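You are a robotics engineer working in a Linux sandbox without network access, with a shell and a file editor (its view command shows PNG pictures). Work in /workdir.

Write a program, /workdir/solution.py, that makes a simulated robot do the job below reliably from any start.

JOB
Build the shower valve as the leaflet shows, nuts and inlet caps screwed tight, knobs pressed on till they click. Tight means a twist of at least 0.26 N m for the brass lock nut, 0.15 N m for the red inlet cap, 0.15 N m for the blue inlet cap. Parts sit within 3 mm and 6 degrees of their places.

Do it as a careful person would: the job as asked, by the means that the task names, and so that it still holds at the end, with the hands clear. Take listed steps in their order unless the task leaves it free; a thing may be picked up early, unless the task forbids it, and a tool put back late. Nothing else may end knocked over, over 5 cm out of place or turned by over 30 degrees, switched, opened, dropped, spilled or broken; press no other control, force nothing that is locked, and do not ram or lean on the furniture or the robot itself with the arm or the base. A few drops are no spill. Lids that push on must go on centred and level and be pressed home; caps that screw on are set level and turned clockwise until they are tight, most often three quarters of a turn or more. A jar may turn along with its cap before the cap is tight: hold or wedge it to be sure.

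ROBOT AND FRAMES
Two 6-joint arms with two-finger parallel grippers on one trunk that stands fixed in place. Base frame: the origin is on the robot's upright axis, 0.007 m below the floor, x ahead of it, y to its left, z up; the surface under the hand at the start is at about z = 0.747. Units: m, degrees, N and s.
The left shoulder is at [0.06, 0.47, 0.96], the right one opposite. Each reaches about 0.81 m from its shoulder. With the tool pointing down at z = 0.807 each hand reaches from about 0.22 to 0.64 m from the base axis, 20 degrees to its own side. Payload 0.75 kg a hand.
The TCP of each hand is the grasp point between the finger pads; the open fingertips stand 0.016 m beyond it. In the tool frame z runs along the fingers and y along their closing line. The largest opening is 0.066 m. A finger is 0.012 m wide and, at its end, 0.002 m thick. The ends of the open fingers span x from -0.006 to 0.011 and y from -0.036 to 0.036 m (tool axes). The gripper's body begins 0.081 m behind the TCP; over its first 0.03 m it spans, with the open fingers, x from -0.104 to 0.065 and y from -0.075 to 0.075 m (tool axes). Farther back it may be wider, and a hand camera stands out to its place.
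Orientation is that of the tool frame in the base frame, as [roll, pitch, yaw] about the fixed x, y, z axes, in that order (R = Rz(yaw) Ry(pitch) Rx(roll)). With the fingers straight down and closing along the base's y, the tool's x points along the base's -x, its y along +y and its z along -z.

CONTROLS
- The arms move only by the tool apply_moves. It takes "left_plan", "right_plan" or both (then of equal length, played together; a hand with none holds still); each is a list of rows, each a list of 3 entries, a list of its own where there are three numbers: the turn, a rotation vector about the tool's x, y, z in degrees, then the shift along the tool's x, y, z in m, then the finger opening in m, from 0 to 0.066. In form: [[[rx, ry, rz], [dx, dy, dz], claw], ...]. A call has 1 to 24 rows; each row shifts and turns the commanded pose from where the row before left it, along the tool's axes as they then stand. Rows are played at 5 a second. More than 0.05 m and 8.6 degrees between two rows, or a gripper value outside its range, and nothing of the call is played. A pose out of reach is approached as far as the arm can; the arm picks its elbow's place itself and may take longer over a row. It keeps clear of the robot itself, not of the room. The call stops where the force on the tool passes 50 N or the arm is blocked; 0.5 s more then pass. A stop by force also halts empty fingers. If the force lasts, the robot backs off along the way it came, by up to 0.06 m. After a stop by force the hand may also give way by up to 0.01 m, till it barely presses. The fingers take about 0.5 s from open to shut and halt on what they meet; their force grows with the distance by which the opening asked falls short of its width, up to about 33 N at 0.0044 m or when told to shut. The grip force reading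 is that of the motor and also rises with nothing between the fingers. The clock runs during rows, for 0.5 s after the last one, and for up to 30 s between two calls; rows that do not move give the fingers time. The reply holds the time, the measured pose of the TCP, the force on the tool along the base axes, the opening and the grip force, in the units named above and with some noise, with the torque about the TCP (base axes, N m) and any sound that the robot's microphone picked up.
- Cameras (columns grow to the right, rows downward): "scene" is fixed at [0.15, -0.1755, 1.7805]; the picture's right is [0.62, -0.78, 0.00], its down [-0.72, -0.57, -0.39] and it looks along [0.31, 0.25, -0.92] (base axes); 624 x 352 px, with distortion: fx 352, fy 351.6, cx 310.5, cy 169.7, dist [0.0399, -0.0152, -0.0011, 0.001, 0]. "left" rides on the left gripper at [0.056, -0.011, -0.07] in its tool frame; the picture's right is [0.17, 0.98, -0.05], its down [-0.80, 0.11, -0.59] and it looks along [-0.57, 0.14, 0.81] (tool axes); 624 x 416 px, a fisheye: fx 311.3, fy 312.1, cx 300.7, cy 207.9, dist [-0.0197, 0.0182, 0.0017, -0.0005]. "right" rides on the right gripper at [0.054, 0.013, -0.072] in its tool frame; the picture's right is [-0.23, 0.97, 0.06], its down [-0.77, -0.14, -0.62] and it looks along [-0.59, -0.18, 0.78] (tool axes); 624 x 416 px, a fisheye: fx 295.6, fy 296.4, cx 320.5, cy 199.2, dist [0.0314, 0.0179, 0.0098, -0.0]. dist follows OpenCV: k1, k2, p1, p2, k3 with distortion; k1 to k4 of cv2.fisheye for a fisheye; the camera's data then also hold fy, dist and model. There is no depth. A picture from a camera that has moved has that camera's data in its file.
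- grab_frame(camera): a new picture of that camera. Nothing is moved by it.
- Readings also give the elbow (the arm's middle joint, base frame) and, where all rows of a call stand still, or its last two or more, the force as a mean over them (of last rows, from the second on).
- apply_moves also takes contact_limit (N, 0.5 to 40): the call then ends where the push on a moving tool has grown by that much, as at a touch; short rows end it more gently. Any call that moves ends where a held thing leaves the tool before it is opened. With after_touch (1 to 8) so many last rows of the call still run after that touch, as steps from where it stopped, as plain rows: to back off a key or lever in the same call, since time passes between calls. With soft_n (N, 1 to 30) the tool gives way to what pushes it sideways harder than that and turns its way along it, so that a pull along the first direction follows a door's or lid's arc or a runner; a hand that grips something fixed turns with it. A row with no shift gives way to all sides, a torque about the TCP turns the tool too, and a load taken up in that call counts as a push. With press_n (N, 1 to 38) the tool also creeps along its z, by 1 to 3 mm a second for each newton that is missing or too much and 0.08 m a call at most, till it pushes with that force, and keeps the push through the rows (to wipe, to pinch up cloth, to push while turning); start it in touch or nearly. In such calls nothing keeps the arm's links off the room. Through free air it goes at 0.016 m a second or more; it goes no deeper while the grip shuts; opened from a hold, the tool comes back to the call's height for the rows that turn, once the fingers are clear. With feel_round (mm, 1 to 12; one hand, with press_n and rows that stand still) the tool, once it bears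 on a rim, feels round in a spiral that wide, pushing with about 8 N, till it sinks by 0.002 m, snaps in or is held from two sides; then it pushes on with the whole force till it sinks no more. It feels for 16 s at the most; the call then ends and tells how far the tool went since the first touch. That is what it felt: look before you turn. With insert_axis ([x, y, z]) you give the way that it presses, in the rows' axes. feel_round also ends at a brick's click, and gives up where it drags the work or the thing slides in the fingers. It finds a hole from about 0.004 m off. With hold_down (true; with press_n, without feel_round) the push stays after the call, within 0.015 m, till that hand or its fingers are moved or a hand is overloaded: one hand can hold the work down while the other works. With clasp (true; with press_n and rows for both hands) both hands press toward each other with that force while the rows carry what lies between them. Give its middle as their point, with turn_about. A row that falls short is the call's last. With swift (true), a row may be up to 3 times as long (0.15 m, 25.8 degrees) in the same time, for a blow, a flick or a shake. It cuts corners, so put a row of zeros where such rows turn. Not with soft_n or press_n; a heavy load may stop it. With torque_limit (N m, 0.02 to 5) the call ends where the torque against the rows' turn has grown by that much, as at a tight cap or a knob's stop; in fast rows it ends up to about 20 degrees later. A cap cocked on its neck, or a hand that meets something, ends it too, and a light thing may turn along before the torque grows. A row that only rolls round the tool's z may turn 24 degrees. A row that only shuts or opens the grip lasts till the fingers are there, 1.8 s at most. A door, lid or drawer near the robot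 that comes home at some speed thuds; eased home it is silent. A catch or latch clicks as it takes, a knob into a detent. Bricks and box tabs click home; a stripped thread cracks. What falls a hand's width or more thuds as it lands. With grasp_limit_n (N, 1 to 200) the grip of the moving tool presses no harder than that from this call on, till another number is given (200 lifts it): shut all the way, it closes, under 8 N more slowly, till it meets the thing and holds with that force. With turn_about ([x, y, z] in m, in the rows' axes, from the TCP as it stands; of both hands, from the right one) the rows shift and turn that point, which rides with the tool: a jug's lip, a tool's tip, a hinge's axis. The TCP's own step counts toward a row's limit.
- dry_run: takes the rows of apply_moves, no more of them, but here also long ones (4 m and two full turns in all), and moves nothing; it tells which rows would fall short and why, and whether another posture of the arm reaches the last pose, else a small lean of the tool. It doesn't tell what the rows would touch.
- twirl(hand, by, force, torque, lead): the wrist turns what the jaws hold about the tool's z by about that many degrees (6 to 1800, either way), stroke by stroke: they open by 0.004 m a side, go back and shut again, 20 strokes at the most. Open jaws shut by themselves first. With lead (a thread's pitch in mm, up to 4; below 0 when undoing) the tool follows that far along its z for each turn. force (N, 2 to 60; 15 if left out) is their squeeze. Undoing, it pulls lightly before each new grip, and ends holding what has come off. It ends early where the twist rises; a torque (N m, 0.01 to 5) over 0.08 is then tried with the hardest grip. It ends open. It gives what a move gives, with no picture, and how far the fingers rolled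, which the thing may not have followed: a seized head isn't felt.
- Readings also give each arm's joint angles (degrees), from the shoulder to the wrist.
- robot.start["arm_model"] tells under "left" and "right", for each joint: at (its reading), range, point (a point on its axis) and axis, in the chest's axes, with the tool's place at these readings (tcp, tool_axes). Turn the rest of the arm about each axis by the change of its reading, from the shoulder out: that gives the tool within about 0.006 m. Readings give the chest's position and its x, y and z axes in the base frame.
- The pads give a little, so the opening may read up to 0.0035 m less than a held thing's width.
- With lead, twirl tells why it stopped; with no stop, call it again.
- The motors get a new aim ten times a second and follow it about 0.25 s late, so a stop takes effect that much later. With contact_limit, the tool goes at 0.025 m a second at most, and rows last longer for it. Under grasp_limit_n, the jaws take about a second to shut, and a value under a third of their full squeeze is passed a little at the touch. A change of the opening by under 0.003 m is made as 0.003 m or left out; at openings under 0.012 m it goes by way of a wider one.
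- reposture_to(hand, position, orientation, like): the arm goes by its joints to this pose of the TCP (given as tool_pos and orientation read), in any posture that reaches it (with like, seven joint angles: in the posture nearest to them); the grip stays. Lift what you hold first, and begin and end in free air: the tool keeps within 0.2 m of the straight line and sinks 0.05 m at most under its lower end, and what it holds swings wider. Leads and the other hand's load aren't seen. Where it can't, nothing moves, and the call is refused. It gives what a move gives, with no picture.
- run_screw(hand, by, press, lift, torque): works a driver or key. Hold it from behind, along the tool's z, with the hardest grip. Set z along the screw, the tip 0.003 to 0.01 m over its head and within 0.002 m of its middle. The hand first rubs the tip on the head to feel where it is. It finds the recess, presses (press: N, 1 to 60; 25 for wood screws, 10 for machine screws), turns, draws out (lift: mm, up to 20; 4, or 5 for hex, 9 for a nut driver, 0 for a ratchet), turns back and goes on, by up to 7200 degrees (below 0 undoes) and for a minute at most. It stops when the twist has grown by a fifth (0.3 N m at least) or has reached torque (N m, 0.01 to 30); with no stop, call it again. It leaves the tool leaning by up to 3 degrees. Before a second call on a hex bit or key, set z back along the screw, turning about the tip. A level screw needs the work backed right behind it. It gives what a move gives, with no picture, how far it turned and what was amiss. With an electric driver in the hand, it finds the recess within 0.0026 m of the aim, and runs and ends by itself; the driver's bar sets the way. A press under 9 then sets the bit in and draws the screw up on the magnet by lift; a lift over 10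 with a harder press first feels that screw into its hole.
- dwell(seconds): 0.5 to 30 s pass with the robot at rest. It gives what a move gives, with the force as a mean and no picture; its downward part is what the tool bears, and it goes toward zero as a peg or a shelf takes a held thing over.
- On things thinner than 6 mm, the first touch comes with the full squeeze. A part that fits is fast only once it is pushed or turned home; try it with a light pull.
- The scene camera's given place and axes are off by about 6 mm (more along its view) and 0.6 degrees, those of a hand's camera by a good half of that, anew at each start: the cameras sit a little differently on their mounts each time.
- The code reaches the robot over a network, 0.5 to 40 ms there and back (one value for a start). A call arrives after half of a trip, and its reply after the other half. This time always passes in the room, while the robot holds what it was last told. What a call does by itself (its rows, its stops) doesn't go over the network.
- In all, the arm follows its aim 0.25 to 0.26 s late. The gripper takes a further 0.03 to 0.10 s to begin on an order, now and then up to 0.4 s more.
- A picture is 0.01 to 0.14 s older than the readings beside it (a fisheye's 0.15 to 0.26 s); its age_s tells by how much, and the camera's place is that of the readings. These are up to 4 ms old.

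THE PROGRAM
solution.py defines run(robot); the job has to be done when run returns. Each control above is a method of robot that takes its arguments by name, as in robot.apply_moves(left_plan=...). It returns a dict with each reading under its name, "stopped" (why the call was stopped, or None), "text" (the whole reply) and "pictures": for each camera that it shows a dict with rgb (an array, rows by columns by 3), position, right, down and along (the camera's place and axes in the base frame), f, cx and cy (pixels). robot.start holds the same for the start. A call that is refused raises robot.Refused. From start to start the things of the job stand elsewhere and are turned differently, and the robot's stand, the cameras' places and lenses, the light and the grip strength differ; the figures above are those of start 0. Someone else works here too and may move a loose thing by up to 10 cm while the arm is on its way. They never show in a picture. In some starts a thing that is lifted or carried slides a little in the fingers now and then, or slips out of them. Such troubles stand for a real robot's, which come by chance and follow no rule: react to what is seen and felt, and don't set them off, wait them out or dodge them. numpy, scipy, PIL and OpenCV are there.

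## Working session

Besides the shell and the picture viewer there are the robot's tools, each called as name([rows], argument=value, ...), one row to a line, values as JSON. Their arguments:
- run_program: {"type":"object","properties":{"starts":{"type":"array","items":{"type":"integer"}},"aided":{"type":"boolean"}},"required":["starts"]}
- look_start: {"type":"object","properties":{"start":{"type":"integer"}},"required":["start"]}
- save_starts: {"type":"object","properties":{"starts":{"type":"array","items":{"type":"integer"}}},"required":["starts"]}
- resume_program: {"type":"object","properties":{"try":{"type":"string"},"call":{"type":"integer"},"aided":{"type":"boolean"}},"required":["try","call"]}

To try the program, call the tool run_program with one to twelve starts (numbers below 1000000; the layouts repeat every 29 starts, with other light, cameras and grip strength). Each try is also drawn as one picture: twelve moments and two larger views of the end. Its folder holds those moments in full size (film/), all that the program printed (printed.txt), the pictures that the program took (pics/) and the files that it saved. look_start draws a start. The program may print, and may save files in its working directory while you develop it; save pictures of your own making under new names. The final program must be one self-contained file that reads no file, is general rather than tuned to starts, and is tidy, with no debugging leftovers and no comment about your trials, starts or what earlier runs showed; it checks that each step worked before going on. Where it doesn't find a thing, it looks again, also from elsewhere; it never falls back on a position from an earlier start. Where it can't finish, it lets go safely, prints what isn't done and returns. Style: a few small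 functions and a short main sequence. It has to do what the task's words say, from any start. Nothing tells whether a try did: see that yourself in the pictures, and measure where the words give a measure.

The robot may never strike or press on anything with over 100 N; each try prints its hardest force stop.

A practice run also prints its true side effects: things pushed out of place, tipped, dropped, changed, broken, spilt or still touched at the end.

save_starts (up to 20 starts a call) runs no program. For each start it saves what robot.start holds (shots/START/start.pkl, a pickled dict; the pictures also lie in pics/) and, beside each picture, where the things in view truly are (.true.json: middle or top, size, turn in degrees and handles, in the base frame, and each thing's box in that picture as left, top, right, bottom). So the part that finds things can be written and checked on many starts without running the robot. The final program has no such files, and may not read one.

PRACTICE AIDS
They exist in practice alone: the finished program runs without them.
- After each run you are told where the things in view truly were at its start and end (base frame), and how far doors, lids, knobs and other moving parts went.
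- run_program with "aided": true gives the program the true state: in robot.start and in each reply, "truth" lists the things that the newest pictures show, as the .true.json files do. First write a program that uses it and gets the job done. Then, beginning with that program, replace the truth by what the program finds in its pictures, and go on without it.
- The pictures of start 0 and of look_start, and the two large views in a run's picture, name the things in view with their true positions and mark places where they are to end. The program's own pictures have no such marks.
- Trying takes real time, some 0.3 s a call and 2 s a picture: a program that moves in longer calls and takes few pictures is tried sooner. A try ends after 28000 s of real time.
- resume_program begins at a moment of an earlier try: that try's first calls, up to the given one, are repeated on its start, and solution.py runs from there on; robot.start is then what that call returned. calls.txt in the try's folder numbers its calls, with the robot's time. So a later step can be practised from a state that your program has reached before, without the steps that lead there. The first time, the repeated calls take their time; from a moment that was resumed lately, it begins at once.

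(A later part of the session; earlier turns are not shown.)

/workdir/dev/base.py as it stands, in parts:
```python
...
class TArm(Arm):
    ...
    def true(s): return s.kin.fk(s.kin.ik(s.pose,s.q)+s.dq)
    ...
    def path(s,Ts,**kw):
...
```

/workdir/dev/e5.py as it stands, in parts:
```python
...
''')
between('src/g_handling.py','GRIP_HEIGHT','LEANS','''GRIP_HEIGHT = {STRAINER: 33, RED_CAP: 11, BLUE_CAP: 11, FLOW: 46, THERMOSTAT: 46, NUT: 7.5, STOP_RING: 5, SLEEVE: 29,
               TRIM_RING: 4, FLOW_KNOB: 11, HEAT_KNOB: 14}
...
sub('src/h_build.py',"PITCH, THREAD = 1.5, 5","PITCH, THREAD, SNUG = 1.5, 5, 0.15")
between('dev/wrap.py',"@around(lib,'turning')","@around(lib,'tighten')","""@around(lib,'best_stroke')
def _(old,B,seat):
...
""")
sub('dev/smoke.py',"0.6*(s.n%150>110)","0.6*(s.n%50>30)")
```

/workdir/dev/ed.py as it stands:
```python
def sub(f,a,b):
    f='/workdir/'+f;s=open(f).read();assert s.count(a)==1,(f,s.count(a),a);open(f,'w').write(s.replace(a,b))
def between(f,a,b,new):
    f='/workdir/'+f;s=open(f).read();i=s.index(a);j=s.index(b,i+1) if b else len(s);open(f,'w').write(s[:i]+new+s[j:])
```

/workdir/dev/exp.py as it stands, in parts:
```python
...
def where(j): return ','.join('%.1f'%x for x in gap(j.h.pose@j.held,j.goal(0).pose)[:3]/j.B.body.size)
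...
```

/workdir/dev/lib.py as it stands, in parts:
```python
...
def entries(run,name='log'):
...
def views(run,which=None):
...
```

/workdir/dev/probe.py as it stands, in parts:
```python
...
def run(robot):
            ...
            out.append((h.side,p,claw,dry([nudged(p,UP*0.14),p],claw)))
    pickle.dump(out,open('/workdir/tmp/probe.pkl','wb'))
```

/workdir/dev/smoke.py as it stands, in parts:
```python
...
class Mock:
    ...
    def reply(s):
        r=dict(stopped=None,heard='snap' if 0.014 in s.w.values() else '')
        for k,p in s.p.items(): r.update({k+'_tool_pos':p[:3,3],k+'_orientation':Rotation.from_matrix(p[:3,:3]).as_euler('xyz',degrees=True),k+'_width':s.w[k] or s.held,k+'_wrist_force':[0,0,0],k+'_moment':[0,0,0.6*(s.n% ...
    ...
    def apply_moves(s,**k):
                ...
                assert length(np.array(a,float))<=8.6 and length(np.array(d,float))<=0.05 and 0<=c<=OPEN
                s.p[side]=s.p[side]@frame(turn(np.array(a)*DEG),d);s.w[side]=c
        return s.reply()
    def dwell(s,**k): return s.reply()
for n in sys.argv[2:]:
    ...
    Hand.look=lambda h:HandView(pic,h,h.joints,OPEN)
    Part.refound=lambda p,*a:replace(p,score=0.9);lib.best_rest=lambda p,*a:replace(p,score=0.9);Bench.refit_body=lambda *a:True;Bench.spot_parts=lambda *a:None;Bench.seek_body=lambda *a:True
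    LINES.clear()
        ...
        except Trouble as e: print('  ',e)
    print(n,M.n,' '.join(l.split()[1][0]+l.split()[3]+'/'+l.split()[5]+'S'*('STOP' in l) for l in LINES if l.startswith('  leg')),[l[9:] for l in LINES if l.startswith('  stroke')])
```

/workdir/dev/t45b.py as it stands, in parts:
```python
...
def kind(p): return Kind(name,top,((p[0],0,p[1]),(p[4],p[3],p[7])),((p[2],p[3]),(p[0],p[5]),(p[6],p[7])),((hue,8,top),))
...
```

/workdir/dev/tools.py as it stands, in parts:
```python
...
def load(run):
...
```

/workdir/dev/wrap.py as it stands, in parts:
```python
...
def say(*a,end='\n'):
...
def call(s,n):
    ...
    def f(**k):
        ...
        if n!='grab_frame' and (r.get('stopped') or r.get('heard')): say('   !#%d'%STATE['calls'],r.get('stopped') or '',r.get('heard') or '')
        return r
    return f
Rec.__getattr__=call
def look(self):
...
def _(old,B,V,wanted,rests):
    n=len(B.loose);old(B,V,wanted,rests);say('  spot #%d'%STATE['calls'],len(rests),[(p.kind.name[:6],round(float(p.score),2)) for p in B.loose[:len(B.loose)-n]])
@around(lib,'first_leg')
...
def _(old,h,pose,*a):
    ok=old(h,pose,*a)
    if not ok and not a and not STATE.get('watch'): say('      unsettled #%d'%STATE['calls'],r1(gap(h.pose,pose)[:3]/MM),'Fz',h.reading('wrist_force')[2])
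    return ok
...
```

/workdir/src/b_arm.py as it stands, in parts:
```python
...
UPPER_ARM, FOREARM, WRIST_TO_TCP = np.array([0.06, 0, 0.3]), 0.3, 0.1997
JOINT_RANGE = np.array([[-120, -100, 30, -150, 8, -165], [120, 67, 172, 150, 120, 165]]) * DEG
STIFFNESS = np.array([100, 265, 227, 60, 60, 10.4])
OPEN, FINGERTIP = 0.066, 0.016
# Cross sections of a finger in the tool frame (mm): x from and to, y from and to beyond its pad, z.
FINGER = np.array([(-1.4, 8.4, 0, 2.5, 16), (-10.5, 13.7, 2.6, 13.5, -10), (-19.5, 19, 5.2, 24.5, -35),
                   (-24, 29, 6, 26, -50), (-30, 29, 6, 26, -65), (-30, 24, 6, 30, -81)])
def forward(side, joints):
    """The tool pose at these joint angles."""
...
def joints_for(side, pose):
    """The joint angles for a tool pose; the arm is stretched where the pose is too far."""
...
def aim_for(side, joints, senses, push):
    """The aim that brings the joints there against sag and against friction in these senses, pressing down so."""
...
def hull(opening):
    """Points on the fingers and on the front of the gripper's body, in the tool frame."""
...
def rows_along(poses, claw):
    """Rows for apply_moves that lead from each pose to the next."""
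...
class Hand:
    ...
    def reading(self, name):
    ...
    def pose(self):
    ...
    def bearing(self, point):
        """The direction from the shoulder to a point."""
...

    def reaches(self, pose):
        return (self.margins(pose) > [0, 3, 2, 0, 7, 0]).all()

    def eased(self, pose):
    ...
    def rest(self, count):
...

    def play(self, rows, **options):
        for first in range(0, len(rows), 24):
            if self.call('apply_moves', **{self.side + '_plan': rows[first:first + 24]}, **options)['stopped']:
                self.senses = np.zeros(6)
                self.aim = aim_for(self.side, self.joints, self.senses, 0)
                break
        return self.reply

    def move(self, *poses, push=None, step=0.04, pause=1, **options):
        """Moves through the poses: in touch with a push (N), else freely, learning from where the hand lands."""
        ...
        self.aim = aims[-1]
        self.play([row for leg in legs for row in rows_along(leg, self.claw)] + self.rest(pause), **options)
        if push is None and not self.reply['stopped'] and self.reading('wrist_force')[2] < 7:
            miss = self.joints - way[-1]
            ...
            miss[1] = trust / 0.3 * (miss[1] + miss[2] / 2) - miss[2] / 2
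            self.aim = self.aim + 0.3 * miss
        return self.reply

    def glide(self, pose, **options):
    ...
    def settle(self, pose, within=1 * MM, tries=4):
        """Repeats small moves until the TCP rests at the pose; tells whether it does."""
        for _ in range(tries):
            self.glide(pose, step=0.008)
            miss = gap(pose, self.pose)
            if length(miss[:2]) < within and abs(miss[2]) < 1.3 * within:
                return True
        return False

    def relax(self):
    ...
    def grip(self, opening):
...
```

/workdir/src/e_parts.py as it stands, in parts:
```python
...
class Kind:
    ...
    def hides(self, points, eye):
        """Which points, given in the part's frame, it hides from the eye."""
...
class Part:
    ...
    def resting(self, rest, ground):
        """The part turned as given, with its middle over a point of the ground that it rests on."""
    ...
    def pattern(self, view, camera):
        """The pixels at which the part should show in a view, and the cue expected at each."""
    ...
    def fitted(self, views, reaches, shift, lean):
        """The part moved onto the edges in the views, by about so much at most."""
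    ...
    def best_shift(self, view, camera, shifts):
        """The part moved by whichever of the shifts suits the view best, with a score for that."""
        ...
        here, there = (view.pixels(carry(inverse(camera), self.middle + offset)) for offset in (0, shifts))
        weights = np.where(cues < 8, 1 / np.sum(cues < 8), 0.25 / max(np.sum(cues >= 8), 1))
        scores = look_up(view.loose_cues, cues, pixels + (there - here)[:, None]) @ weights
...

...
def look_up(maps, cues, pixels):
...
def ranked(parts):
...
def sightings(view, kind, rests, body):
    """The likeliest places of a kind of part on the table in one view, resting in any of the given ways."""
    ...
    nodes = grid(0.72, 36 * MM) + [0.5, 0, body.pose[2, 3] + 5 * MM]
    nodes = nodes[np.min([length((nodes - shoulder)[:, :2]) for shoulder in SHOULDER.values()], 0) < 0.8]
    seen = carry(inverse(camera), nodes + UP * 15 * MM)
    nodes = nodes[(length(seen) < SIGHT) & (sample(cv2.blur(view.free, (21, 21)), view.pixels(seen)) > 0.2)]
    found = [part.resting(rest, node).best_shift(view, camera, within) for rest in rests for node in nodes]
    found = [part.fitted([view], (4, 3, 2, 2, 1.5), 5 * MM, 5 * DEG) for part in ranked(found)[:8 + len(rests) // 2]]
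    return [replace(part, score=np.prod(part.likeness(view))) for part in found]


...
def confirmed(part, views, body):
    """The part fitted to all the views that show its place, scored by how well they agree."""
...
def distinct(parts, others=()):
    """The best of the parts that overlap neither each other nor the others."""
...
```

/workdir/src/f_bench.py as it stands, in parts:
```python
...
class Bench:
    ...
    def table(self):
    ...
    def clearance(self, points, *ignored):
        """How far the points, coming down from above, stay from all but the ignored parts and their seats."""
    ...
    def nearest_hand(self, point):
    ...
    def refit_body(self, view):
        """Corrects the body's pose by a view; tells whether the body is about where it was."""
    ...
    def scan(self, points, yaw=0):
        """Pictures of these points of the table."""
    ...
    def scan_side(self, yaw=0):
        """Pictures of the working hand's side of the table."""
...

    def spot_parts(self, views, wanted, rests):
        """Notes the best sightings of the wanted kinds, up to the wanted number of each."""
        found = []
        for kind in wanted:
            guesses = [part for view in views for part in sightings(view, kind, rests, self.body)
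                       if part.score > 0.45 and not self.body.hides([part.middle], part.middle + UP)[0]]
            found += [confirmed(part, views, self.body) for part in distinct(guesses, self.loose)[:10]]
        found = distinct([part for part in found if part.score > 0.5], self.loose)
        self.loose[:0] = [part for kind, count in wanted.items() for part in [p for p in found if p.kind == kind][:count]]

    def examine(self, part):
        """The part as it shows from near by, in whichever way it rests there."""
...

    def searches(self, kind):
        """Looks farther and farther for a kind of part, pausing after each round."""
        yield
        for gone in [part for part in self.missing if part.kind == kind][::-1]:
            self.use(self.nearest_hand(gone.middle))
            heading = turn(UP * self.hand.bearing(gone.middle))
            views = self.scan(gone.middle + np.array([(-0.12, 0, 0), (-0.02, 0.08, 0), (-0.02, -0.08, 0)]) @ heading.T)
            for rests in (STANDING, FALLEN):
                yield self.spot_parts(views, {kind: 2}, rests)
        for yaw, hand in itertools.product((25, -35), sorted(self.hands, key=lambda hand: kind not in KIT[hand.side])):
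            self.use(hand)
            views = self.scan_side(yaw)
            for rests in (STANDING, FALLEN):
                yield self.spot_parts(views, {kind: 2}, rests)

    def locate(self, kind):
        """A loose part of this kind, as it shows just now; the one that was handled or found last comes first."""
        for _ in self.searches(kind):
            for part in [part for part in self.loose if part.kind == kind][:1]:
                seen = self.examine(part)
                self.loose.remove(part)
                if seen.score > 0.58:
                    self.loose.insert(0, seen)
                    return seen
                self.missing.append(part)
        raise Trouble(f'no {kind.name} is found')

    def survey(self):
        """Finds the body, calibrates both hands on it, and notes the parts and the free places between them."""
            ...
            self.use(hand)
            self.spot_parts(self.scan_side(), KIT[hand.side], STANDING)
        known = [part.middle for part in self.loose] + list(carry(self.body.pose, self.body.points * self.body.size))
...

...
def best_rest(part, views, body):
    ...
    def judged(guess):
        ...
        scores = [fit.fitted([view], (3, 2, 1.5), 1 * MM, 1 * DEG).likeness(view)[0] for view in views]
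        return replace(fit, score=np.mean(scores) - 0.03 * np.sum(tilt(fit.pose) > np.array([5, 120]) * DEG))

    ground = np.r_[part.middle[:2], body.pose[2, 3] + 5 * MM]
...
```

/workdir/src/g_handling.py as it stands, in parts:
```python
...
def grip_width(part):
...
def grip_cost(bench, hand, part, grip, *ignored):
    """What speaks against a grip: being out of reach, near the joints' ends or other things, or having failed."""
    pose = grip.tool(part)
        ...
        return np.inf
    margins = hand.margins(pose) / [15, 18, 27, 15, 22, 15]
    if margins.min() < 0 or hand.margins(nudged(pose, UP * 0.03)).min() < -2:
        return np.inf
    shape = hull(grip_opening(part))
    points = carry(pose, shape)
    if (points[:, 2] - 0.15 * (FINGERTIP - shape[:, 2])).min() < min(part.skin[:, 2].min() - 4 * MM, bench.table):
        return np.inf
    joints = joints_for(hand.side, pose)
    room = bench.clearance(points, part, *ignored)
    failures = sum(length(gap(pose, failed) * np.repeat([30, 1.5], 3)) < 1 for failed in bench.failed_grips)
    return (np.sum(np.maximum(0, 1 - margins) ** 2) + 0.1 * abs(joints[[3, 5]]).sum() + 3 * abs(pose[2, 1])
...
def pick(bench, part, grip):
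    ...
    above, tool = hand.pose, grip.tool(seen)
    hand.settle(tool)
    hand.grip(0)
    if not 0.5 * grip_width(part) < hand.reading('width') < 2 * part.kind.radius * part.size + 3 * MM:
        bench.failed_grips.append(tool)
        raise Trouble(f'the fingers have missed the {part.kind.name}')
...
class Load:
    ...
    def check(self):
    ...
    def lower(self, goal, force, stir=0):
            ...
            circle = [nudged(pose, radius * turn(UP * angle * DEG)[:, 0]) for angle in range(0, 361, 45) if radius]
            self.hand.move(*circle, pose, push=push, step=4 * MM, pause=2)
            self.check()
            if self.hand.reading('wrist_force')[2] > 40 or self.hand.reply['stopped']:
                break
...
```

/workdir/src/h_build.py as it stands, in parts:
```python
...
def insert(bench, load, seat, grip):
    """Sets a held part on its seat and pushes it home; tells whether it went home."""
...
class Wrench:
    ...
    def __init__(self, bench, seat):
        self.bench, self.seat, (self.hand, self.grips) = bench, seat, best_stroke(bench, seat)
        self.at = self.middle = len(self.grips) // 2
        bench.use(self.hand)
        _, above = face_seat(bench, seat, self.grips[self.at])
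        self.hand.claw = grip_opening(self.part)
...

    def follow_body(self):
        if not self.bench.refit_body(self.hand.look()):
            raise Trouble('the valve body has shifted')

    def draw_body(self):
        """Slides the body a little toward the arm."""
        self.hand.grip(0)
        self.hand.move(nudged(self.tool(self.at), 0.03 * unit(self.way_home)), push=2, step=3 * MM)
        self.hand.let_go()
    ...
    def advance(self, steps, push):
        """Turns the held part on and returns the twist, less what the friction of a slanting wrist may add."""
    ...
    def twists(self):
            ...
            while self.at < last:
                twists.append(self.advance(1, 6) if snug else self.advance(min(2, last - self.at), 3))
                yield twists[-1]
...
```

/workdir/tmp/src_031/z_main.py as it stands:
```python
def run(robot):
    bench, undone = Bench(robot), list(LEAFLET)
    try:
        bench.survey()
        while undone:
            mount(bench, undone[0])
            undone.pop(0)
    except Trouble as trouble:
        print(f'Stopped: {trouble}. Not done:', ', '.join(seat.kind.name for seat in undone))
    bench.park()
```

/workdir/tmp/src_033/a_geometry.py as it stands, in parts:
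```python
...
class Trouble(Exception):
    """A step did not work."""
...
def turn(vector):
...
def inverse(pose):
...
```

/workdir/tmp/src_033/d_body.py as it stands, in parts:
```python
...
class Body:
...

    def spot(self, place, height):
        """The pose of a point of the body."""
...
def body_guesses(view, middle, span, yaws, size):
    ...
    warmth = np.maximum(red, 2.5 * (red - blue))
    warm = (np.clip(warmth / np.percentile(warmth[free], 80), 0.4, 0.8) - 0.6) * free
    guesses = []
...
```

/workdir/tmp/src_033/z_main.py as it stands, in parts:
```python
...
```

View /workdir/tmp/a.png

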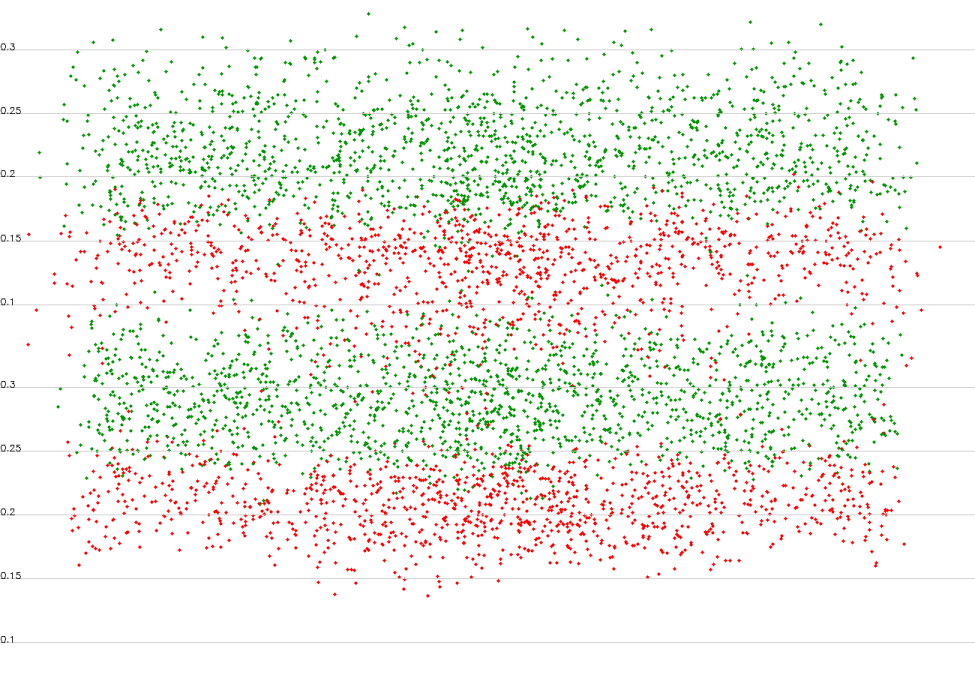

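```bash
cd /workdir/dev; cat > pr.py <<'EOF'
from lib import *
import re,collections
from scipy.optimize import minimize
D=pickle.load(open('/workdir/tmp/probe.pkl','rb'))
P=[];L=[];E=[]
for s,p,c,t in D:
    if 'every' in t: P.append(p);L.append(1)
    elif "robot's body" in t:
        P.append(p);L.append(-1)
        m=re.search(r"short: row 2 \(row 2: the arm would meet the robot's body; short by ([\d.]+) m and 0.0",t)
        if m: E.append(nudged(p,UP*float(m.group(1))))
P,L,E=map(np.array,(P,L,E));print(len(E))
def dist(v,P):
    x0,z0=v[:2];S=v[2:].reshape(-1,4);S=np.r_[S,S*[1,-1,1,1]]
    q=np.einsum('nij,kj->nki',P[:,:3,:3],S[:,:3])+P[:,None,:3,3]*1000
    a,b=q[...,0]-x0,q[...,2]-z0
    return (np.where((a>0)&(b>0),np.hypot(a,b),np.maximum(a,b))-S[:,3]).min(1)
rng=np.random.default_rng(0)
for n in (1,2,3):
  best=None
  for k in range(6):
    v=np.r_[170,750,np.concatenate([[rng.normal()*30,rng.uniform(0,50),-rng.uniform(0,100),40] for _ in range(n)])]
    r=least_squares(lambda v:np.r_[dist(v,E),np.minimum(dist(v,P)*L,0)*2],v,loss='soft_l1',f_scale=3)
    if best is None or r.cost<best.cost: best=r
  v=best.x;d=dist(v,P);print(n,round(best.cost),v.round(0),'edge',np.percentile(dist(v,E),[1,10,50,90,99,100]).round(1),'bad',np.percentile(d[L<0],[90,99,100]).round(1),'good',np.percentile(d[L>0],[0,1,5]).round(1))
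for d in sorted(glob.glob('/workdir/runs/03[34]_*')):
    ev=[(c,re.sub(r"row [\d, ]+ \(row \d+: |the arm would |\(1 is at the shoulder\)|short by | degrees\)",'',r[x])) for c,n,k,r in entries(d.split('/')[-1],'moves') for x in r if 'out of reach' in x]
    if ev: print(d[-11:],len(ev),ev[:3])
keys=collections.Counter(x for d in sorted(glob.glob('/workdir/runs/034_*')) for c,n,k,r in entries(d.split('/')[-1],'moves') for x in r if not x.startswith(('left_','right_')));print(keys)
EOF
python pr.py | cut -c1-900
```

```text
1080
1 38713 [154. 831.  -9.   5. -59.  86.] edge [-37.8 -18.9  -0.1  18.   51.5  60.3] bad [-2.7 25.6 53.2] good [-38.4 -13.3   1.7]
2 24056 [ 166.  830.    1.   32.  -10.   35.  -10.    7. -107.   83.] edge [-14.8  -6.8  -0.   22.9  55.5  67.4] bad [-5.6  9.4 20.4] good [-25.4  -9.2   1.6]
3 19940 [ 170.  833.    0.   29.   -8.   30.    1.   26.  -79.   55.  -97.    4. -114.   23.] edge [-12.1  -6.2   0.1  20.3  56.4  69.3] bad [-5.7  3.5 15.8] good [-13.3  -4.    2.1]
034_start44 297 [(1567, "meet the robot's body; 0.018 m and 0.0"), (1571, "meet the robot's body; 0.007 m and 1.0"), (1572, "meet the robot's body; 0.006 m and 0.0")]
034_start53 27 [(2109, "meet the robot's body; 0.009 m and 2.0"), (2112, "meet the robot's body; 0.006 m and 7.0"), (2113, "meet the robot's body; 0.001 m and 6.0")]
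Counter({'stopped': 23249, 'time': 23249, 'chest position': 23249, 'chest axes': 23249, "left joints allow a turn about the tool's z of": 13008, "right joints allow a turn about the tool's z of": 6429, 'stops so far': 1294, 'right hand out of reach, approached as far as the arm can': 176, 'left hand out of reach, approached as far as the arm can': 148, 'heard': 30, 'stopped in row 6 (right hand)': 1, 'stopped in row 4 (right hand)': 1, 'stopped in row 19 (right hand)': 1, 'stopped in row 15 (right hand)': 1, 'stopped in row 1 (right hand)': 1, 'stopped in row 13 (left hand)': 1, 'stopped in row 5 (left hand)': 1, 'stopped in row 7 (left hand)': 1})
```

```bash
cd /workdir/dev; python - <<'EOF'
s=open('pr.py').read();s=s[:s.index('rng=')]
s+='''
rng=np.random.default_rng(0)
for n in (2,3):
  best=None
  for k in range(8):
    v=np.r_[170,np.concatenate([[rng.normal()*30,rng.uniform(0,50),-rng.uniform(0,100),40] for _ in range(n)])]
    f=lambda v:dist(np.r_[v[0],833,v[1:]],P)
    r=least_squares(lambda v:np.r_[np.minimum(f(v)*L-3,0),(v[0]-170)],v)
    if best is None or r.cost<best.cost: best=r
  v=best.x;d=f(v);print(n,round(best.cost),v.round(0),'bad',np.percentile(d[L<0],[90,99,100]).round(1),'good',np.percentile(d[L>0],[0,1,5]).round(1))
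H=hull(OPEN)*1000
d=dist(np.r_[170,833,np.c_[H,0*H[:,0]].ravel()],P);print('hull bad',np.percentile(d[L<0],[90,99,100]).round(1),'good',np.percentile(d[L>0],[0,1,5,10]).round(1))
C=np.array([c for s,p,c,t in D if 'every' in t or "robot's body" in t])
for c in (0.03,0.066): print(c,np.percentile(d[(L<0)&(C==c)],[90,99,100]).round(1),np.percentile(d[(L>0)&(C==c)],[0,1,5]).round(1))
import json
rows=[]
for f in sorted(glob.glob('/workdir/shots/*/pics/*scene.true.json')+glob.glob('/workdir/shots/*/*scene.true.json')):
    T=json.load(open(f));T=T if isinstance(T,list) else T.get('things',T)
    xs=sorted((t['middle'][0],t['name']) for t in T if 'middle' in t and any(k in t['name'] for k in('ring','nut','cap','strainer','knob','sleeve','body')))
    rows.append((xs[0][0],int(f.split('/')[3]),[(x,n.split()[-2][:4]) for x,n in xs if x<0.29]))
for r in sorted(rows)[:12]: print(r)
'''
open('pr2.py','w').write(s)
EOF
python pr2.py
```

```text
1080
2 3412 [ 184.  -88.   -0. -108.   19.    3.   23.  -75.   43.] bad [-4.7  6.4 17.5] good [-18.   -3.6   2.3]
3 1983 [ 170.    2.   32.  -36.   39. -107.    1. -111.   18.   -1.   25.  -92.   56.] bad [-5.5  3.  15.4] good [-10.   -2.2   2.5]
hull bad [-0.4  8.9 18.6] good [-20.   -4.1   6.3  10.5]
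0.03 [-0.6  8.8 18.6] [-20.   -5.    5.8]
0.066 [-0.2  8.8 17.1] [-16.3  -1.1   7.5]Traceback (most recent call last):
  File "/workdir/dev/pr2.py", line 37, in <module>
    rows.append((xs[0][0],int(f.split('/')[3]),[(x,n.split()[-2][:4]) for x,n in xs if x<0.29]))
                 ~~^^^
IndexError: list index out of range
```

```bash
cd /workdir/dev; python ov.py 034_53:2554,2581,1930,2170 && ls ../shots/15 ../shots/15/pics && head -c 400 ../shots/15/pics/*scene.true.json; python - <<'EOF'
import sys;sys.path.insert(0,'/workdir/dev')
from lib import *
# colours under the gold spots of all well-fitted gold parts, and of the table
rows=[]
for d in sorted(glob.glob('/workdir/runs/03[34]_*')):
    run=d.split('/')[-1];F=[f for f in entries(run,'fits') if f['who']=='approach' and f['fit'].kind.name in('stop ring',) and f['fit'].score>0.55 and tilt(f['fit'].pose)<0.5][:1]
    if run=='034_start53':
        v=views(run,[118])[0];u=v.pixels(carry(inverse(v.camera),np.array([0.419,0.2672,0.7587])+0.011*np.array([[1,0,0],[0,1,0],[-1,0,0],[0,-1,0]])))
    elif F:
        v=views(run,[F[0]['call']])[0];p=F[0]['fit'];u,c=p.pattern(v,v.camera);u=u[c==GOLD]
    else: continue
    w=views(run,[4])[0].image[60:200].reshape(-1,3);w=w[w[:,0]>w[:,2]+35]
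    print(run[-2:],np.median(sample(v.image,u),0).round(),np.median(look_up(v.cues,GOLD,u)),'wood',np.median(w,0).round(),np.percentile(w,90,0).round())
EOF
```

```text
../shots/15:
pics
start.pkl

../shots/15/pics:
000_left.json
000_left.png
000_left.true.json
000_right.json
000_right.png
000_right.true.json
000_scene.json
000_scene.png
000_scene.true.json
{"time_s": 0.0, "things": [{"name": "shower valve body", "centre": [0.353, 0.149, 0.768], "size": [0.242, 0.154, 0.062], "yaw": 163.0, "tilt": 0, "foot_top_z": [0.737, 0.798], "box": [263, 154, 344, 246]}, {"name": "flow cartridge", "centre": [0.528, 0.406, 0.786], "size": [0.023, 0.023, 0.08], "yaw": -24.0, "tilt": 0, "foot_top_z": [0.746, 0.827], "box": [248, 103, 258, 121]}, {"name": "chrome sl32 [242. 230.  72.] 1.0 wood [228. 206. 133.] [236. 220. 157.]
34 [200. 157.  33.] 1.0 wood [183. 165. 124.] [195. 178. 141.]
35 [252. 201.  41.] 1.0 wood [235. 201. 146.] [251. 218. 166.]
37 [198. 163.  51.] 1.0 wood [243. 207. 126.] [247. 234. 161.]
38 [254. 254.  83.] 0.99 wood [237. 217. 128.] [248. 230. 149.]
41 [213. 200.  63.] 1.0 wood [183. 181. 134.] [195. 194. 153.]
43 [201. 166.  51.] 1.0 wood [191. 172. 114.] [197. 182. 134.]
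50 [255. 255. 181.] 0.0 wood [255. 236. 177.] [255. 251. 196.]
52 [220. 208.  58.] 1.0 wood [210. 176. 124.] [223. 195. 151.]
31 [175. 160.  46.] 1.0 wood [187. 189. 132.] [196. 202. 149.]
33 [173. 150.  43.] 1.0 wood [205. 173. 132.] [214. 184. 146.]
40 [225. 209.  86.] 0.755 wood [203. 199. 120.] [214. 215. 141.]
44 [208. 179.  39.] 1.0 wood [169. 142.  95.] [178. 153. 111.]
53 [253. 252. 177.] 0.0 wood [239. 207. 152.] [243. 216. 165.]
56 [228. 200.  40.] 1.0 wood [217. 164. 113.] [231. 182. 131.]
57 [254. 246.  71.] 1.0 wood [229. 183. 130.] [238. 193. 143.]
59 [203. 208.  96.] 0.5 wood [176. 163. 131.] [182. 171. 140.]
65 [234. 204.  42.] 1.0 wood [193. 164. 127.] [198. 170. 137.]
78 [228. 207. 112.] 0.45 wood [237. 216. 191.] [246. 227. 204.]
79 [186. 187. 131.] 0.0 wood [200. 178. 151.] [202. 188. 162.]
83 [242. 226.  80.] 0.98 wood [216. 208. 167.] [236. 236. 197.]
```

View /workdir/tmp/a.png

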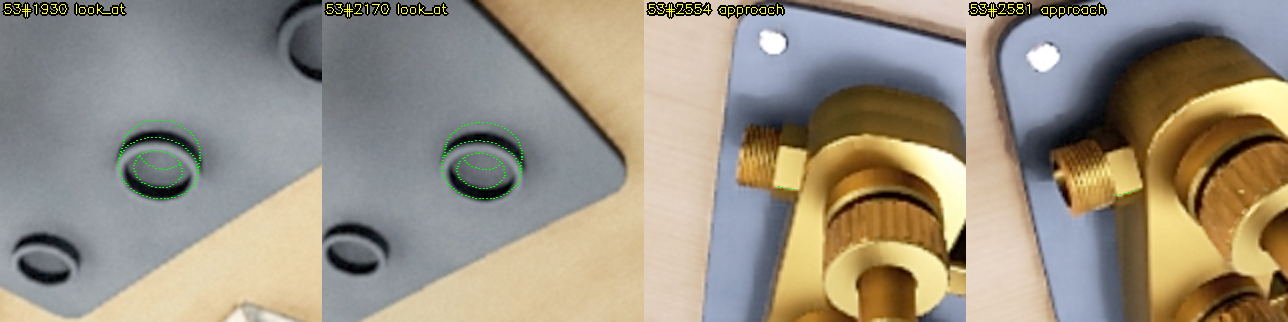

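```bash
cd /workdir/dev; python - <<'EOF'
import json,glob
rows=[]
for f in sorted(glob.glob('/workdir/shots/*/pics/*scene.true.json')):
    T=sum((json.load(open(f.replace('scene',c)))['things'] for c in('scene','left','right')),[])
    xs=sorted({(t['centre'][0],t['name']) for t in T if any(k in t['name'] for k in(' ring','nut','inlet','knob','sleeve','body'))})
    rows.append((xs[0][0],int(f.split('/')[3]),[(x,n.split()[-2][:4]) for x,n in xs if x<0.29]))
for r in sorted(rows)[:12]: print(r)
EOF
```

```text
(0.227, 15, [(0.227, 'trim'), (0.231, 'trim'), (0.264, 'trim'), (0.272, 'inle')])
(0.236, 17, [(0.236, 'stop'), (0.238, 'inle')])
(0.241, 22, [(0.241, 'lock'), (0.247, 'lock'), (0.286, 'inle')])
(0.257, 14, [(0.257, 'trim'), (0.27, 'trim'), (0.288, 'inle')])
(0.261, 11, [(0.261, 'trim'), (0.289, 'trim')])
(0.264, 18, [(0.264, 'trim'), (0.265, 'trim'), (0.281, 'trim')])
(0.267, 26, [(0.267, 'lock')])
(0.27, 8, [(0.27, 'inle')])
(0.27, 12, [(0.27, 'trim')])
(0.27, 37, [(0.27, 'inle')])
(0.277, 28, [(0.277, 'lock')])
(0.283, 2, [(0.283, 'stop')])
```

```bash
cd /workdir/dev; cat tw2.py; python tw2.py 034_start33 034_start56 034_start53 034_start31 034_start65 | cut -c1-700
```

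```text
"""tw2.py runs: twist readings from the onset on, with the body's turns"""
import sys,re,glob
for a in sys.argv[1:]:
  for d in sorted(glob.glob(f'/workdir/runs/{a}')):
    txt=open(d+'/dev.txt').read();print('==',d.split('start')[1])
    for m in re.finditer(r'^(\d+)t [a-z ]+#.*?(?=^\d+t? [a-z]|^end|\Z)',txt,re.M|re.S):
        if int(m.group(1))<7: continue
        s=re.search(r'stroke (\w)\w+ (\d+) lean (\d+)',m.group(0))
        if not s: continue
        tok=re.findall(r'\b\d+:-?\d\.\d\d|\[b[^\]]*\]|\|w',m.group(0));tw=[i for i,t in enumerate(tok) if t[0].isdigit() and float(t.split(':')[1])>0.24]
        out=[]
        for t in tok[tw[0] if tw else -5:]:
            if t[0].isdigit(): out.append('%d'%(100*float(t.split(':')[1])))
            elif t=='|w': out.append('|')
            elif 'FAIL' in t: out.append('F')
            elif abs(float(t[2:-1].split(',')[2]))>=1: out.append('(%.0f)'%float(t[2:-1].split(',')[2]))
        print(' ',m.group(1),'/'.join(s.groups()),' '.join(out[:44]),'...%d'%len(out)*(len(out)>44))
== 33
  7 l/180/5 35 (-2) 31 (-5) 32 (-5) 54 | (-2) 
  8 l/300/0 28 | 33 35 34 37 | 
  9 l/300/0 25 35 (-4) 28 (-3) 28 (-4) | 34 (-1) 28 (-3) 35 32 30 | (-1) 
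== 56
  7 r/80/25 36 44 (-3) 45 (-4) | 30 (-3) 17 (-5) 39 | (-4) 
  8 l/110/20 28 43 44 | (-4) 
  9 l/300/0 32 42 42 | (-4) 
== 53
  7 l/50/25 28 42 62 | 
  8 l/120/15 30 39 56 | 
  9 l/300/0 30 40 | 15 40 | 
== 31
  7 l/300/0 50 | (-3) 
  8 l/300/0 36 | 48 | 
  9 l/140/10 27 40 42 (-2) 46 | (-4) 
== 65
  7 l/0/45 34 | (-1) 28 5 22 31 28 | 23 39 44 | 
  8 l/110/20 27 30 6 12 | 28 24 33 40 47 | 
  9 l/160/5 26 28 7 18 28 | 39 49 | 
```

```bash
cd /workdir/dev; python - <<'EOF'
import re,glob
for d in sorted(glob.glob('/workdir/runs/03[34]_*')):
    if d[-2:] in('44','53'): continue
    t=open(d+'/dev.txt').read()
    o=[(m.group(1),m.group(2),m.group(3)) for m in re.finditer(r'appr .*\n\s+unsettled #\d+ (\S+) Fz (\S+)\n(.{6})',t) if max(abs(float(x)) for x in m.group(1).split(','))>3]
    if o: print(d[-11:],o)
EOF
python lg.py '034_start[3578][1789]' -q | cut -c1-260 | grep -v "^ *[0-9]*t \|\[b" | head -90
```

```text
033_start37 [('2.2,1.9,8.2', '25.1', '  insp')]
033_start52 [('1.4,0.0,4.1', '18.1', '  insp'), ('1.8,-0.8,6.3', '13.4', '  insp')]
034_start57 [('0.5,0.3,6.4', '18.0', '  insp'), ('-0.9,-0.0,-3.3', '-1.8', '  insp')]
034_start78 [('1.1,0.6,5.5', '18.2', '  insp')]
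== 034_start31
  spot 10 [('flow c', 0.6)]
10 stop ring #1517
  spot #1538 1 [('stop r', 0.73), ('stop r', 0.53)]
  appr #1551 -0.1,-1.8,-0.5 t 1.8 s 0.18 w 65.9
!! Trying again: the stop ring is no longer there.
  seek #1557 0.7,-0.4,-0.1,-0.2 0.81 
  exam #1567 -7.7,-3.1,3.7 t 105.3 s 0.17 at 275.2,278.8 low 3.4
  spot #1577 1 [('stop r', 0.75)]
15 trim ring #1803
  show #1843 5.7,-1.8,-3.2 t 0.5 s 0.89 w 66.0
16 trim ring #1843
  leg right cost 3.7 lean 40 yaws 120 -40 dist 0.40 0.69  cpu 2.0
19 flow knob #1966
   lower #1988 0:0.7,-0.7,14.2/4 0:1.1,-0.8,14.2/7 ..11.. 10:-0.5,1.4,3.3/7 15:-1.6,3.2,3.2/10 !#2000 snap
end #2008 t 3058 cpu 151 mem 249
== 034_start57
7 lock nut #753
!! Trying again: the fingers have missed the lock nut.
  seek #769 -0.1,0.4,-1.3,-0.6 0.82 
  exam #779 3.7,16.1,-3.2 t 4.7 s 0.01 at 432.1,278.9 low 3.2
  spot #789 1 [('lock n', 0.81)]
10 stop ring #1476
      unsettled #1489 0.5,0.3,6.4 Fz 18.0
13 sleeve #1627
  insp #1640 -2.0,-0.2,6.5 t 1.7 s 0.84 w 41.5
17 flow knob #1795
  lower #1836 0:0.6,1.3,8.9/0 5:0.2,-1.2,4.3/1 5:2.0,0.9,4.2/9 10:1.7,-0.2,3.4/16 15:1.2,-0.3,3.3/22    !#1842  snap
20:0.7,-1.6,2.4/29 2:0.7,-1.1,4.7/0 
19 flow knob #1897
end #1938 t 2901 cpu 142 mem 206
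== 034_start59
4 flow cartridge #673
  show #742 -0.6,-0.3,4.0 t 3.2 s 0.75 w 66.0
6 flow cartridge #794
      unsettled #828 -1.0,0.1,-5.3 Fz -4.9
14 trim ring #2026
   lower #2046 0:-0.1,1.1,20.9/1 0:-0.1,0.4,13.4/0 ..15.. 10:0.4,1.4,-3.1/19 15:0.5,1.4,-3.4/20 20:-4.4,-5.2,-25.6/12 2:-4.4,-5.1,-25.8/4
19 flow knob #2246
end #2297 t 3504 cpu 153 mem 201
== 034_start78
  spot 10 []
1 strainer #167
  insp #190 0.4,-0.1,-1.0 t 0.8 s 0.48 w 11.5
  insp #194 -0.4,0.0,0.9 t 0.2 s 0.49 w 11.5
2 red cap #214
  exam #224 -2.5,0.3,3.2 t 88.0 s 0.85 at 601.7,504.1 low 0.7
  leg left cost 0.3 lean 88 yaws 20 20 dist 0.54 0.34 STOP 380.0,360.0,754.3 cpu 20.2
  lower #239 0:-1.4,0.4,14.5/0 0:-0.4,0.2,10.0/3 0:0.5,-0.3,9.8/15 2:0.7,-0.4,9.6/5 
  exam #256 -0.7,-0.3,1.1 t 89.5 s 0.82 at 380.0,359.2 low 7.6
  show #299 0.1,-6.7,3.4 t 5.7 s 0.84 w 65.8
!! Trying again: the red cap does not sit right.
  seek #305 -0.0,-0.4,-0.7,0.1 0.74 
6 flow cartridge #793
  spot #814 1 [('flow c', 0.68)]
7 lock nut #865
  exam #875 -2.4,-14.2,3.2 t 93.6 s 0.06 at 432.9,334.8 low 1.7
  spot #884 1 [('lock n', 0.76)]
10 stop ring #1600
      unsettled #1618 1.1,0.6,5.5 Fz 18.2
11 sleeve #1652
  leg right cost 0.1 lean 0 yaws 0 0 dist 0.49 0.53 STOP 350.0,-30.0,763.1 cpu 13.0
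19 flow knob #2023
end #2057 t 3143 cpu 187 mem 233
== 034_start79
2 red cap #216
  exam #228 -0.6,0.8,0.2 t 90.7 s 0.85 at 301.0,95.4 low 0.6
  appr #231 0.0,0.0,0.0 t 90.7 s 0.00 w 66.0
!! Trying again: the red cap is no longer there.
  seek #237 0.1,-0.4,0.4,0.2 0.76 
  exam #248 -3.0,22.6,4.4 t 93.3 s 0.15 at 298.0,117.9 low 4.0
  spot #257 1 [('red ca', 0.7)]
  exam #267 3.1,-1.5,-1.6 t 89.9 s 0.79 at 325.2,9.7 low -0.2
      body -2.2,-1.7,1.0,1.4 0.41 
3 blue cap #456
      body -0.2,0.3,-1.1,0.6 0.48 
      body 1.6,0.1,0.8,-0.5 0.49 
      body -1.8,0.8,0.1,-0.4 0.44 
6 flow cartridge #763
      body -0.6,0.1,-1.5,-0.3 0.37 
8 lock nut #1013
  show #1056 0.1,-0.0,-4.3 t 0.7 s 0.84 w 65.6
19 flow knob #1875
  lower #1897 0:-0.6,-0.6,9.8/1 0:0.1,0.4,7.7/2 0:0.1,0.3,3.5/4 0:0.0,0.2,3.6/4    !#1902  snap
end #1910 t 3020 cpu 156 mem 206
```

```bash
cd /workdir/dev && cp -r ../src ../tmp/src_034 && cat > e7.py <<'EOF'
from ed import *
A,D,E,F,G,H=('src/'+n+'.py' for n in('b_arm','d_body','e_parts','f_bench','g_handling','h_build'))
sub(A,"[120, 67, 172, 150, 120, 165]","[120, 67, 150, 150, 120, 165]")
sub(A,"OPEN, FINGERTIP = 0.066, 0.016\n","OPEN, FINGERTIP = 0.066, 0.016\nTRUNK_FRONT, TRUNK_TOP = 0.17, 0.833\n")
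sub(A,"""    def reaches(self, pose):
        return (self.margins(pose) > [0, 3, 2, 0, 7, 0]).all()
""",'''    def leeway(self, pose):
        """How much nearer to the trunk the gripper may come than it is at a pose."""
        points = carry(forward(self.side, joints_for(self.side, pose) - self.offsets), hull(OPEN))
        return length(np.maximum(points[:, ::2] - [TRUNK_FRONT, TRUNK_TOP], 0)).min() - 14 * MM

    def reaches(self, pose):
        return (self.margins(pose) > [0, 3, 2, 0, 7, 0]).all() and self.leeway(pose) > 12 * MM
''')
sub(A,"""    def play(self, rows, **options):
        for first in range(0, len(rows), 24):
            if self.call('apply_moves', **{self.side + '_plan': rows[first:first + 24]}, **options)['stopped']:
                self.senses = np.zeros(6)
                self.aim = aim_for(self.side, self.joints, self.senses, 0)
                break
        return self.reply
""",'''    def play(self, rows):
        """Plays the rows and tells whether all of them ran; if not, the aim starts anew from where the hand is."""
        for first in range(0, len(rows), 24):
            reply = self.call('apply_moves', **{self.side + '_plan': rows[first:first + 24]})
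            if reply['stopped'] or 'out of reach' in reply['text']:
                self.senses = np.zeros(6)
                self.aim = aim_for(self.side, self.joints, self.senses, 0)
                return False
        return True
''')
sub(A,"step=0.04, pause=1, **options):","step=0.04, pause=1):")
sub(A,"""        self.play([row for leg in legs for row in rows_along(leg, self.claw)] + self.rest(pause), **options)
        if push is None and not self.reply['stopped'] and self.reading('wrist_force')[2] < 7:""","""        arrived = self.play([row for leg in legs for row in rows_along(leg, self.claw)] + self.rest(pause))
        if push is None and arrived and self.reading('wrist_force')[2] < 7:""")
sub(A,"""            self.aim = self.aim + 0.3 * miss
        return self.reply
""","""            self.aim = self.aim + 0.3 * miss
        return arrived
""")
sub(A,'''        """Repeats small moves until the TCP rests at the pose; tells whether it does."""
        for _ in range(tries):
            self.glide(pose, step=0.008)
            miss = gap(pose, self.pose)
            if length(miss[:2]) < within and abs(miss[2]) < 1.3 * within:
                return True
        return False
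''','''        """Repeats small moves until the TCP rests at the pose; returns how far off it stays."""
        for _ in range(tries):
            arrived = self.glide(pose, step=0.008)
            miss = gap(pose, self.pose)
            if not arrived or length(miss[:2]) < within and abs(miss[2]) < 1.3 * within:
                break
        return length(miss[:3])
''')
sub(D,"np.percentile(warmth[free], 80)","np.percentile(np.r_[warmth[free], 1], 80)")
sub(D,'''    def spot(self, place, height):''','''    def buries(self, part):
        """Whether much of a part would be within the brass."""
        return self.hides(part.skin, part.middle + UP).mean() > 0.2

    def spot(self, place, height):''')
sub(E,"1 / np.sum(cues < 8), 0.25","1 / max(np.sum(cues < 8), 1), 0.25")
sub(E,"""    nodes = nodes[np.min([length((nodes - shoulder)[:, :2]) for shoulder in SHOULDER.values()], 0) < 0.8]
""","""    reach = np.min([length((nodes - shoulder)[:, :2]) for shoulder in SHOULDER.values()], 0)
    nodes = nodes[(reach < 0.8) & (nodes[:, 0] > TRUNK_FRONT + 0.03)]
""")
sub(E,"""    found = [part.resting(rest, node).best_shift(view, camera, within) for rest in rests for node in nodes]
    found = [part.fitted([view], (4, 3, 2, 2, 1.5), 5 * MM, 5 * DEG) for part in ranked(found)[:8 + len(rests) // 2]]
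""","""    found = ranked(part.resting(rest, node).best_shift(view, camera, within) for rest in rests for node in nodes)
    found = itertools.islice(itertools.filterfalse(body.buries, found), 12 + len(rests) // 2)
    found = [part.fitted([view], (4, 3, 2, 2, 1.5), 5 * MM, 5 * DEG) for part in found]
""")
between(F,"    def spot_parts(","    def examine(",'''    def spot_parts(self, views, wanted, rests):
        """The best new sightings of the wanted kinds, up to the wanted number of each."""
        found = []
        for kind in wanted:
            guesses = [part for view in views for part in sightings(view, kind, rests, self.body) if part.score > 0.45]
            found += [confirmed(part, views, self.body) for part in distinct(guesses, self.loose)[:14]]
        found = distinct([part for part in found if part.score > 0.5], self.loose)
        return [part for kind, count in wanted.items() for part in [one for one in found if one.kind == kind][:count]]

''')
between(F,"    def searches(","    def survey(",'''    def searches(self, kind):
        """Sightings of a kind of part, looked for round where one was last seen and then all over the table."""
        for gone in [part for part in self.missing if part.kind == kind][::-1]:
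            self.use(self.nearest_hand(gone.middle))
            heading = turn(UP * self.hand.bearing(gone.middle))
            views = self.scan(gone.middle + np.array([(-0.12, 0, 0), (-0.02, 0.08, 0), (-0.02, -0.08, 0)]) @ heading.T)
            for rests in (STANDING, FALLEN):
                yield from self.spot_parts(views, {kind: 2}, rests)
        for yaw, hand in itertools.product((25, -35), sorted(self.hands, key=lambda hand: kind not in KIT[hand.side])):
            self.use(hand)
            views = self.scan_side(yaw)
            for rests in (STANDING, FALLEN):
                yield from self.spot_parts(views, {kind: 2}, rests)

    def locate(self, kind):
        """A loose part of this kind, as it shows just now; the one that was handled or found last comes first."""
        for part in itertools.chain([part for part in self.loose if part.kind == kind][:1], self.searches(kind)):
            seen, known = self.examine(part), part in self.loose
            if known:
                self.loose.remove(part)
            if seen.score > 0.58:
                self.loose.insert(0, seen)
                return seen
            if known:
                self.missing.append(part)
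        raise Trouble(f'no {kind.name} is found')

''')
sub(F,"            self.spot_parts(self.scan_side(), KIT","            self.loose += self.spot_parts(self.scan_side(), KIT")
sub(F,"""        return replace(fit, score=np.mean(scores) - 0.03 * np.sum(tilt(fit.pose) > np.array([5, 120]) * DEG))
""","""        slant = tilt(fit.pose) / DEG
        oddness = 0.03 * (slant > 5) + 0.03 * (slant > 120) + 0.5 * (slant > 30 and body.buries(fit))
        return replace(fit, score=np.mean(scores) - oddness)
""")
sub(G,"""    margins = hand.margins(pose) / [15, 18, 27, 15, 22, 15]
    if margins.min() < 0 or hand.margins(nudged(pose, UP * 0.03)).min() < -2:
        return np.inf
""","""    margins = hand.margins(pose) / [15, 18, 27, 15, 22, 15]
    if margins.min() < 0 or hand.margins(nudged(pose, UP * 0.03)).min() < -2:
        return np.inf
    margins = np.r_[margins, hand.leeway(pose) / (20 * MM)]
""")
sub(G,"""    joints = joints_for(hand.side, pose)
    room = bench.clearance(points, part, *ignored)
""","""    joints, room = joints_for(hand.side, pose), bench.clearance(points, part, *ignored)
    if room < -5 * MM or margins.min() < 0:
        return np.inf
""")
sub(G,"""    hand.settle(tool)
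    hand.grip(0)
    if not 0.5 * grip_width(part) < hand.reading('width') < 2 * part.kind.radius * part.size + 3 * MM:
""","""    if hand.settle(tool) < 12 * MM:
        hand.grip(0)
    if hand.claw or not 0.5 * grip_width(part) < hand.reading('width') < 2 * part.kind.radius * part.size + 3 * MM:
""")
sub(G,"""            self.hand.move(*circle, pose, push=push, step=4 * MM, pause=2)
            self.check()
            if self.hand.reading('wrist_force')[2] > 40 or self.hand.reply['stopped']:""","""            arrived = self.hand.move(*circle, pose, push=push, step=4 * MM, pause=2)
            self.check()
            if not arrived or self.hand.reading('wrist_force')[2] > 40:""")
sub(H,"""        self.at = self.middle = len(self.grips) // 2
""","""        self.at = self.middle = len(self.grips) // 2
        self.weight = 6
""")
sub(H,"""    def follow_body(self):
        if not self.bench.refit_body(self.hand.look()):
            raise Trouble('the valve body has shifted')
""",'''    def follow_body(self):
        """Finds the body anew; if it has turned along, it is held down harder from now on."""
        before = self.bench.body.pose
        if not self.bench.refit_body(self.hand.look()):
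            raise Trouble('the valve body has shifted')
        if gap(before, self.bench.body.pose)[5] > 1.5 * DEG:
            self.weight = min(self.weight + 5, 16)
''')
sub(H,"self.advance(1, 6) if snug","self.advance(1, self.weight) if snug")
sub('dev/wrap.py',"    n=len(B.loose);old(B,V,wanted,rests);say('  spot #%d'%STATE['calls'],len(rests),[(p.kind.name[:6],round(float(p.score),2)) for p in B.loose[:len(B.loose)-n]])","    r=old(B,V,wanted,rests);say('  spot #%d'%STATE['calls'],len(rests),[(p.kind.name[:6],round(float(p.score),2)) for p in r]);return r")
sub('dev/wrap.py',"    if not ok and not a and","    if ok>1.5*MM and not a and")
sub('dev/wrap.py',"        return r\n    return f","        if 'out of reach' in r['text']: say('   !#%d short'%STATE['calls'],[r[x][:70] for x in r if 'out of reach' in x])\n        return r\n    return f")
sub('dev/smoke.py',"dict(stopped=None,","dict(stopped=None,text='',")
sub('dev/smoke.py',"Bench.spot_parts=lambda *a:None","Bench.spot_parts=lambda *a:[]")
sub('dev/smoke.py',"s.w[side]=c\n","s.w[side]=c\n                s.near=min(getattr(s,'near',1),length(np.maximum(carry(s.p[side],hull(OPEN))[:,::2]-[TRUNK_FRONT,TRUNK_TOP],0)).min())\n")
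sub('dev/smoke.py',"print(n,M.n,","print(n,M.n,'near',round(M.near/MM),")
EOF
python e7.py; grep -n "contact_limit\|options" ../src/*.py; cat > sv.py <<'EOF'
"""sv.py runs: the survey again, offline, against the truth"""
from lib import *
for d in sorted(sum((glob.glob('/workdir/runs/'+a) for a in sys.argv[1:]),[])):
    run=d.split('/')[-1];n,B=pickle.load(open(d+'/state0.pks','rb'));old=B.loose;B.loose=[];B.body.fittings={}
    V=[v for v in views(run,range(n+1)) if v.tag=='look_at'];t=time.process_time()
    for h in B.hands[::-1]:
        W=[v for v in V if v.hand.side==h.side]
        B.loose+=B.spot_parts(W,KIT[h.side],STANDING)
    new=[(p.kind.name,round(float(p.score),2),np.round(p.middle*1000)) for p in B.loose if not any(q.kind.name==p.kind.name and length(q.middle-p.middle)<0.01 for q in old)]
    lost=[(p.kind.name,round(float(p.score),2),np.round(p.middle*1000)) for p in old if not any(q.kind.name==p.kind.name and length(q.middle-p.middle)<0.01 for q in B.loose)]
    miss=[k.name for s in KIT.values() for k,c in s.items() if sum(p.kind==k for p in B.loose)<c]
    print(run,len(old),len(B.loose),'new',new,'lost',lost,'miss',miss,round(time.process_time()-t))
EOF
(python sv.py '033_*' > ../tmp/s0.txt 2>&1 & python sv.py '034_*' > ../tmp/s1.txt 2>&1; wait); cat ../tmp/s[01].txt
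```

```text
../src/b_arm.py:181:    def glide(self, pose, **options):
../src/b_arm.py:182:        return self.move(*map(self.eased, line(self.pose, pose)), **options)
../src/h_build.py:139:    def swing_to(self, index, **options):
../src/h_build.py:141:        self.hand.move(*map(self.tool, [*way[1:], index]), **options)
033_start30 20 20 new [] lost [] miss [] 29
033_start32 20 20 new [] lost [] miss [] 28
033_start34 20 20 new [] lost [] miss [] 28
033_start35 20 20 new [('lock nut', 0.66, array([310., 305., 757.]))] lost [('lock nut', 0.66, array([305., 301., 768.]))] miss [] 28
033_start36 20 20 new [] lost [] miss [] 27
033_start37 19 19 new [] lost [] miss ['thermostat cartridge'] 27
033_start38 19 19 new [] lost [] miss ['flow cartridge'] 28
033_start41 20 20 new [] lost [] miss [] 28
033_start43 20 20 new [] lost [] miss [] 30
033_start50 20 20 new [] lost [] miss [] 28
033_start52 19 19 new [] lost [] miss ['flow cartridge'] 29
033_start54 20 20 new [] lost [] miss [] 29
034_start31 19 20 new [('stop ring', 0.67, array([286., 285., 760.]))] lost [] miss [] 28
034_start33 19 19 new [] lost [] miss ['thermostat cartridge'] 28
034_start40 20 20 new [] lost [] miss [] 28
034_start44 20 20 new [] lost [] miss [] 28
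034_start53 19 20 new [('stop ring', 0.63, array([419., 267., 754.]))] lost [] miss [] 28
034_start56 20 20 new [] lost [] miss [] 27
034_start57 20 20 new [] lost [] miss [] 29
034_start59 20 20 new [] lost [] miss [] 28
034_start65 20 20 new [] lost [] miss [] 29
034_start78 19 19 new [] lost [] miss ['flow cartridge'] 27
034_start79 20 20 new [] lost [] miss [] 28
034_start83 20 20 new [] lost [] miss [] 28
```

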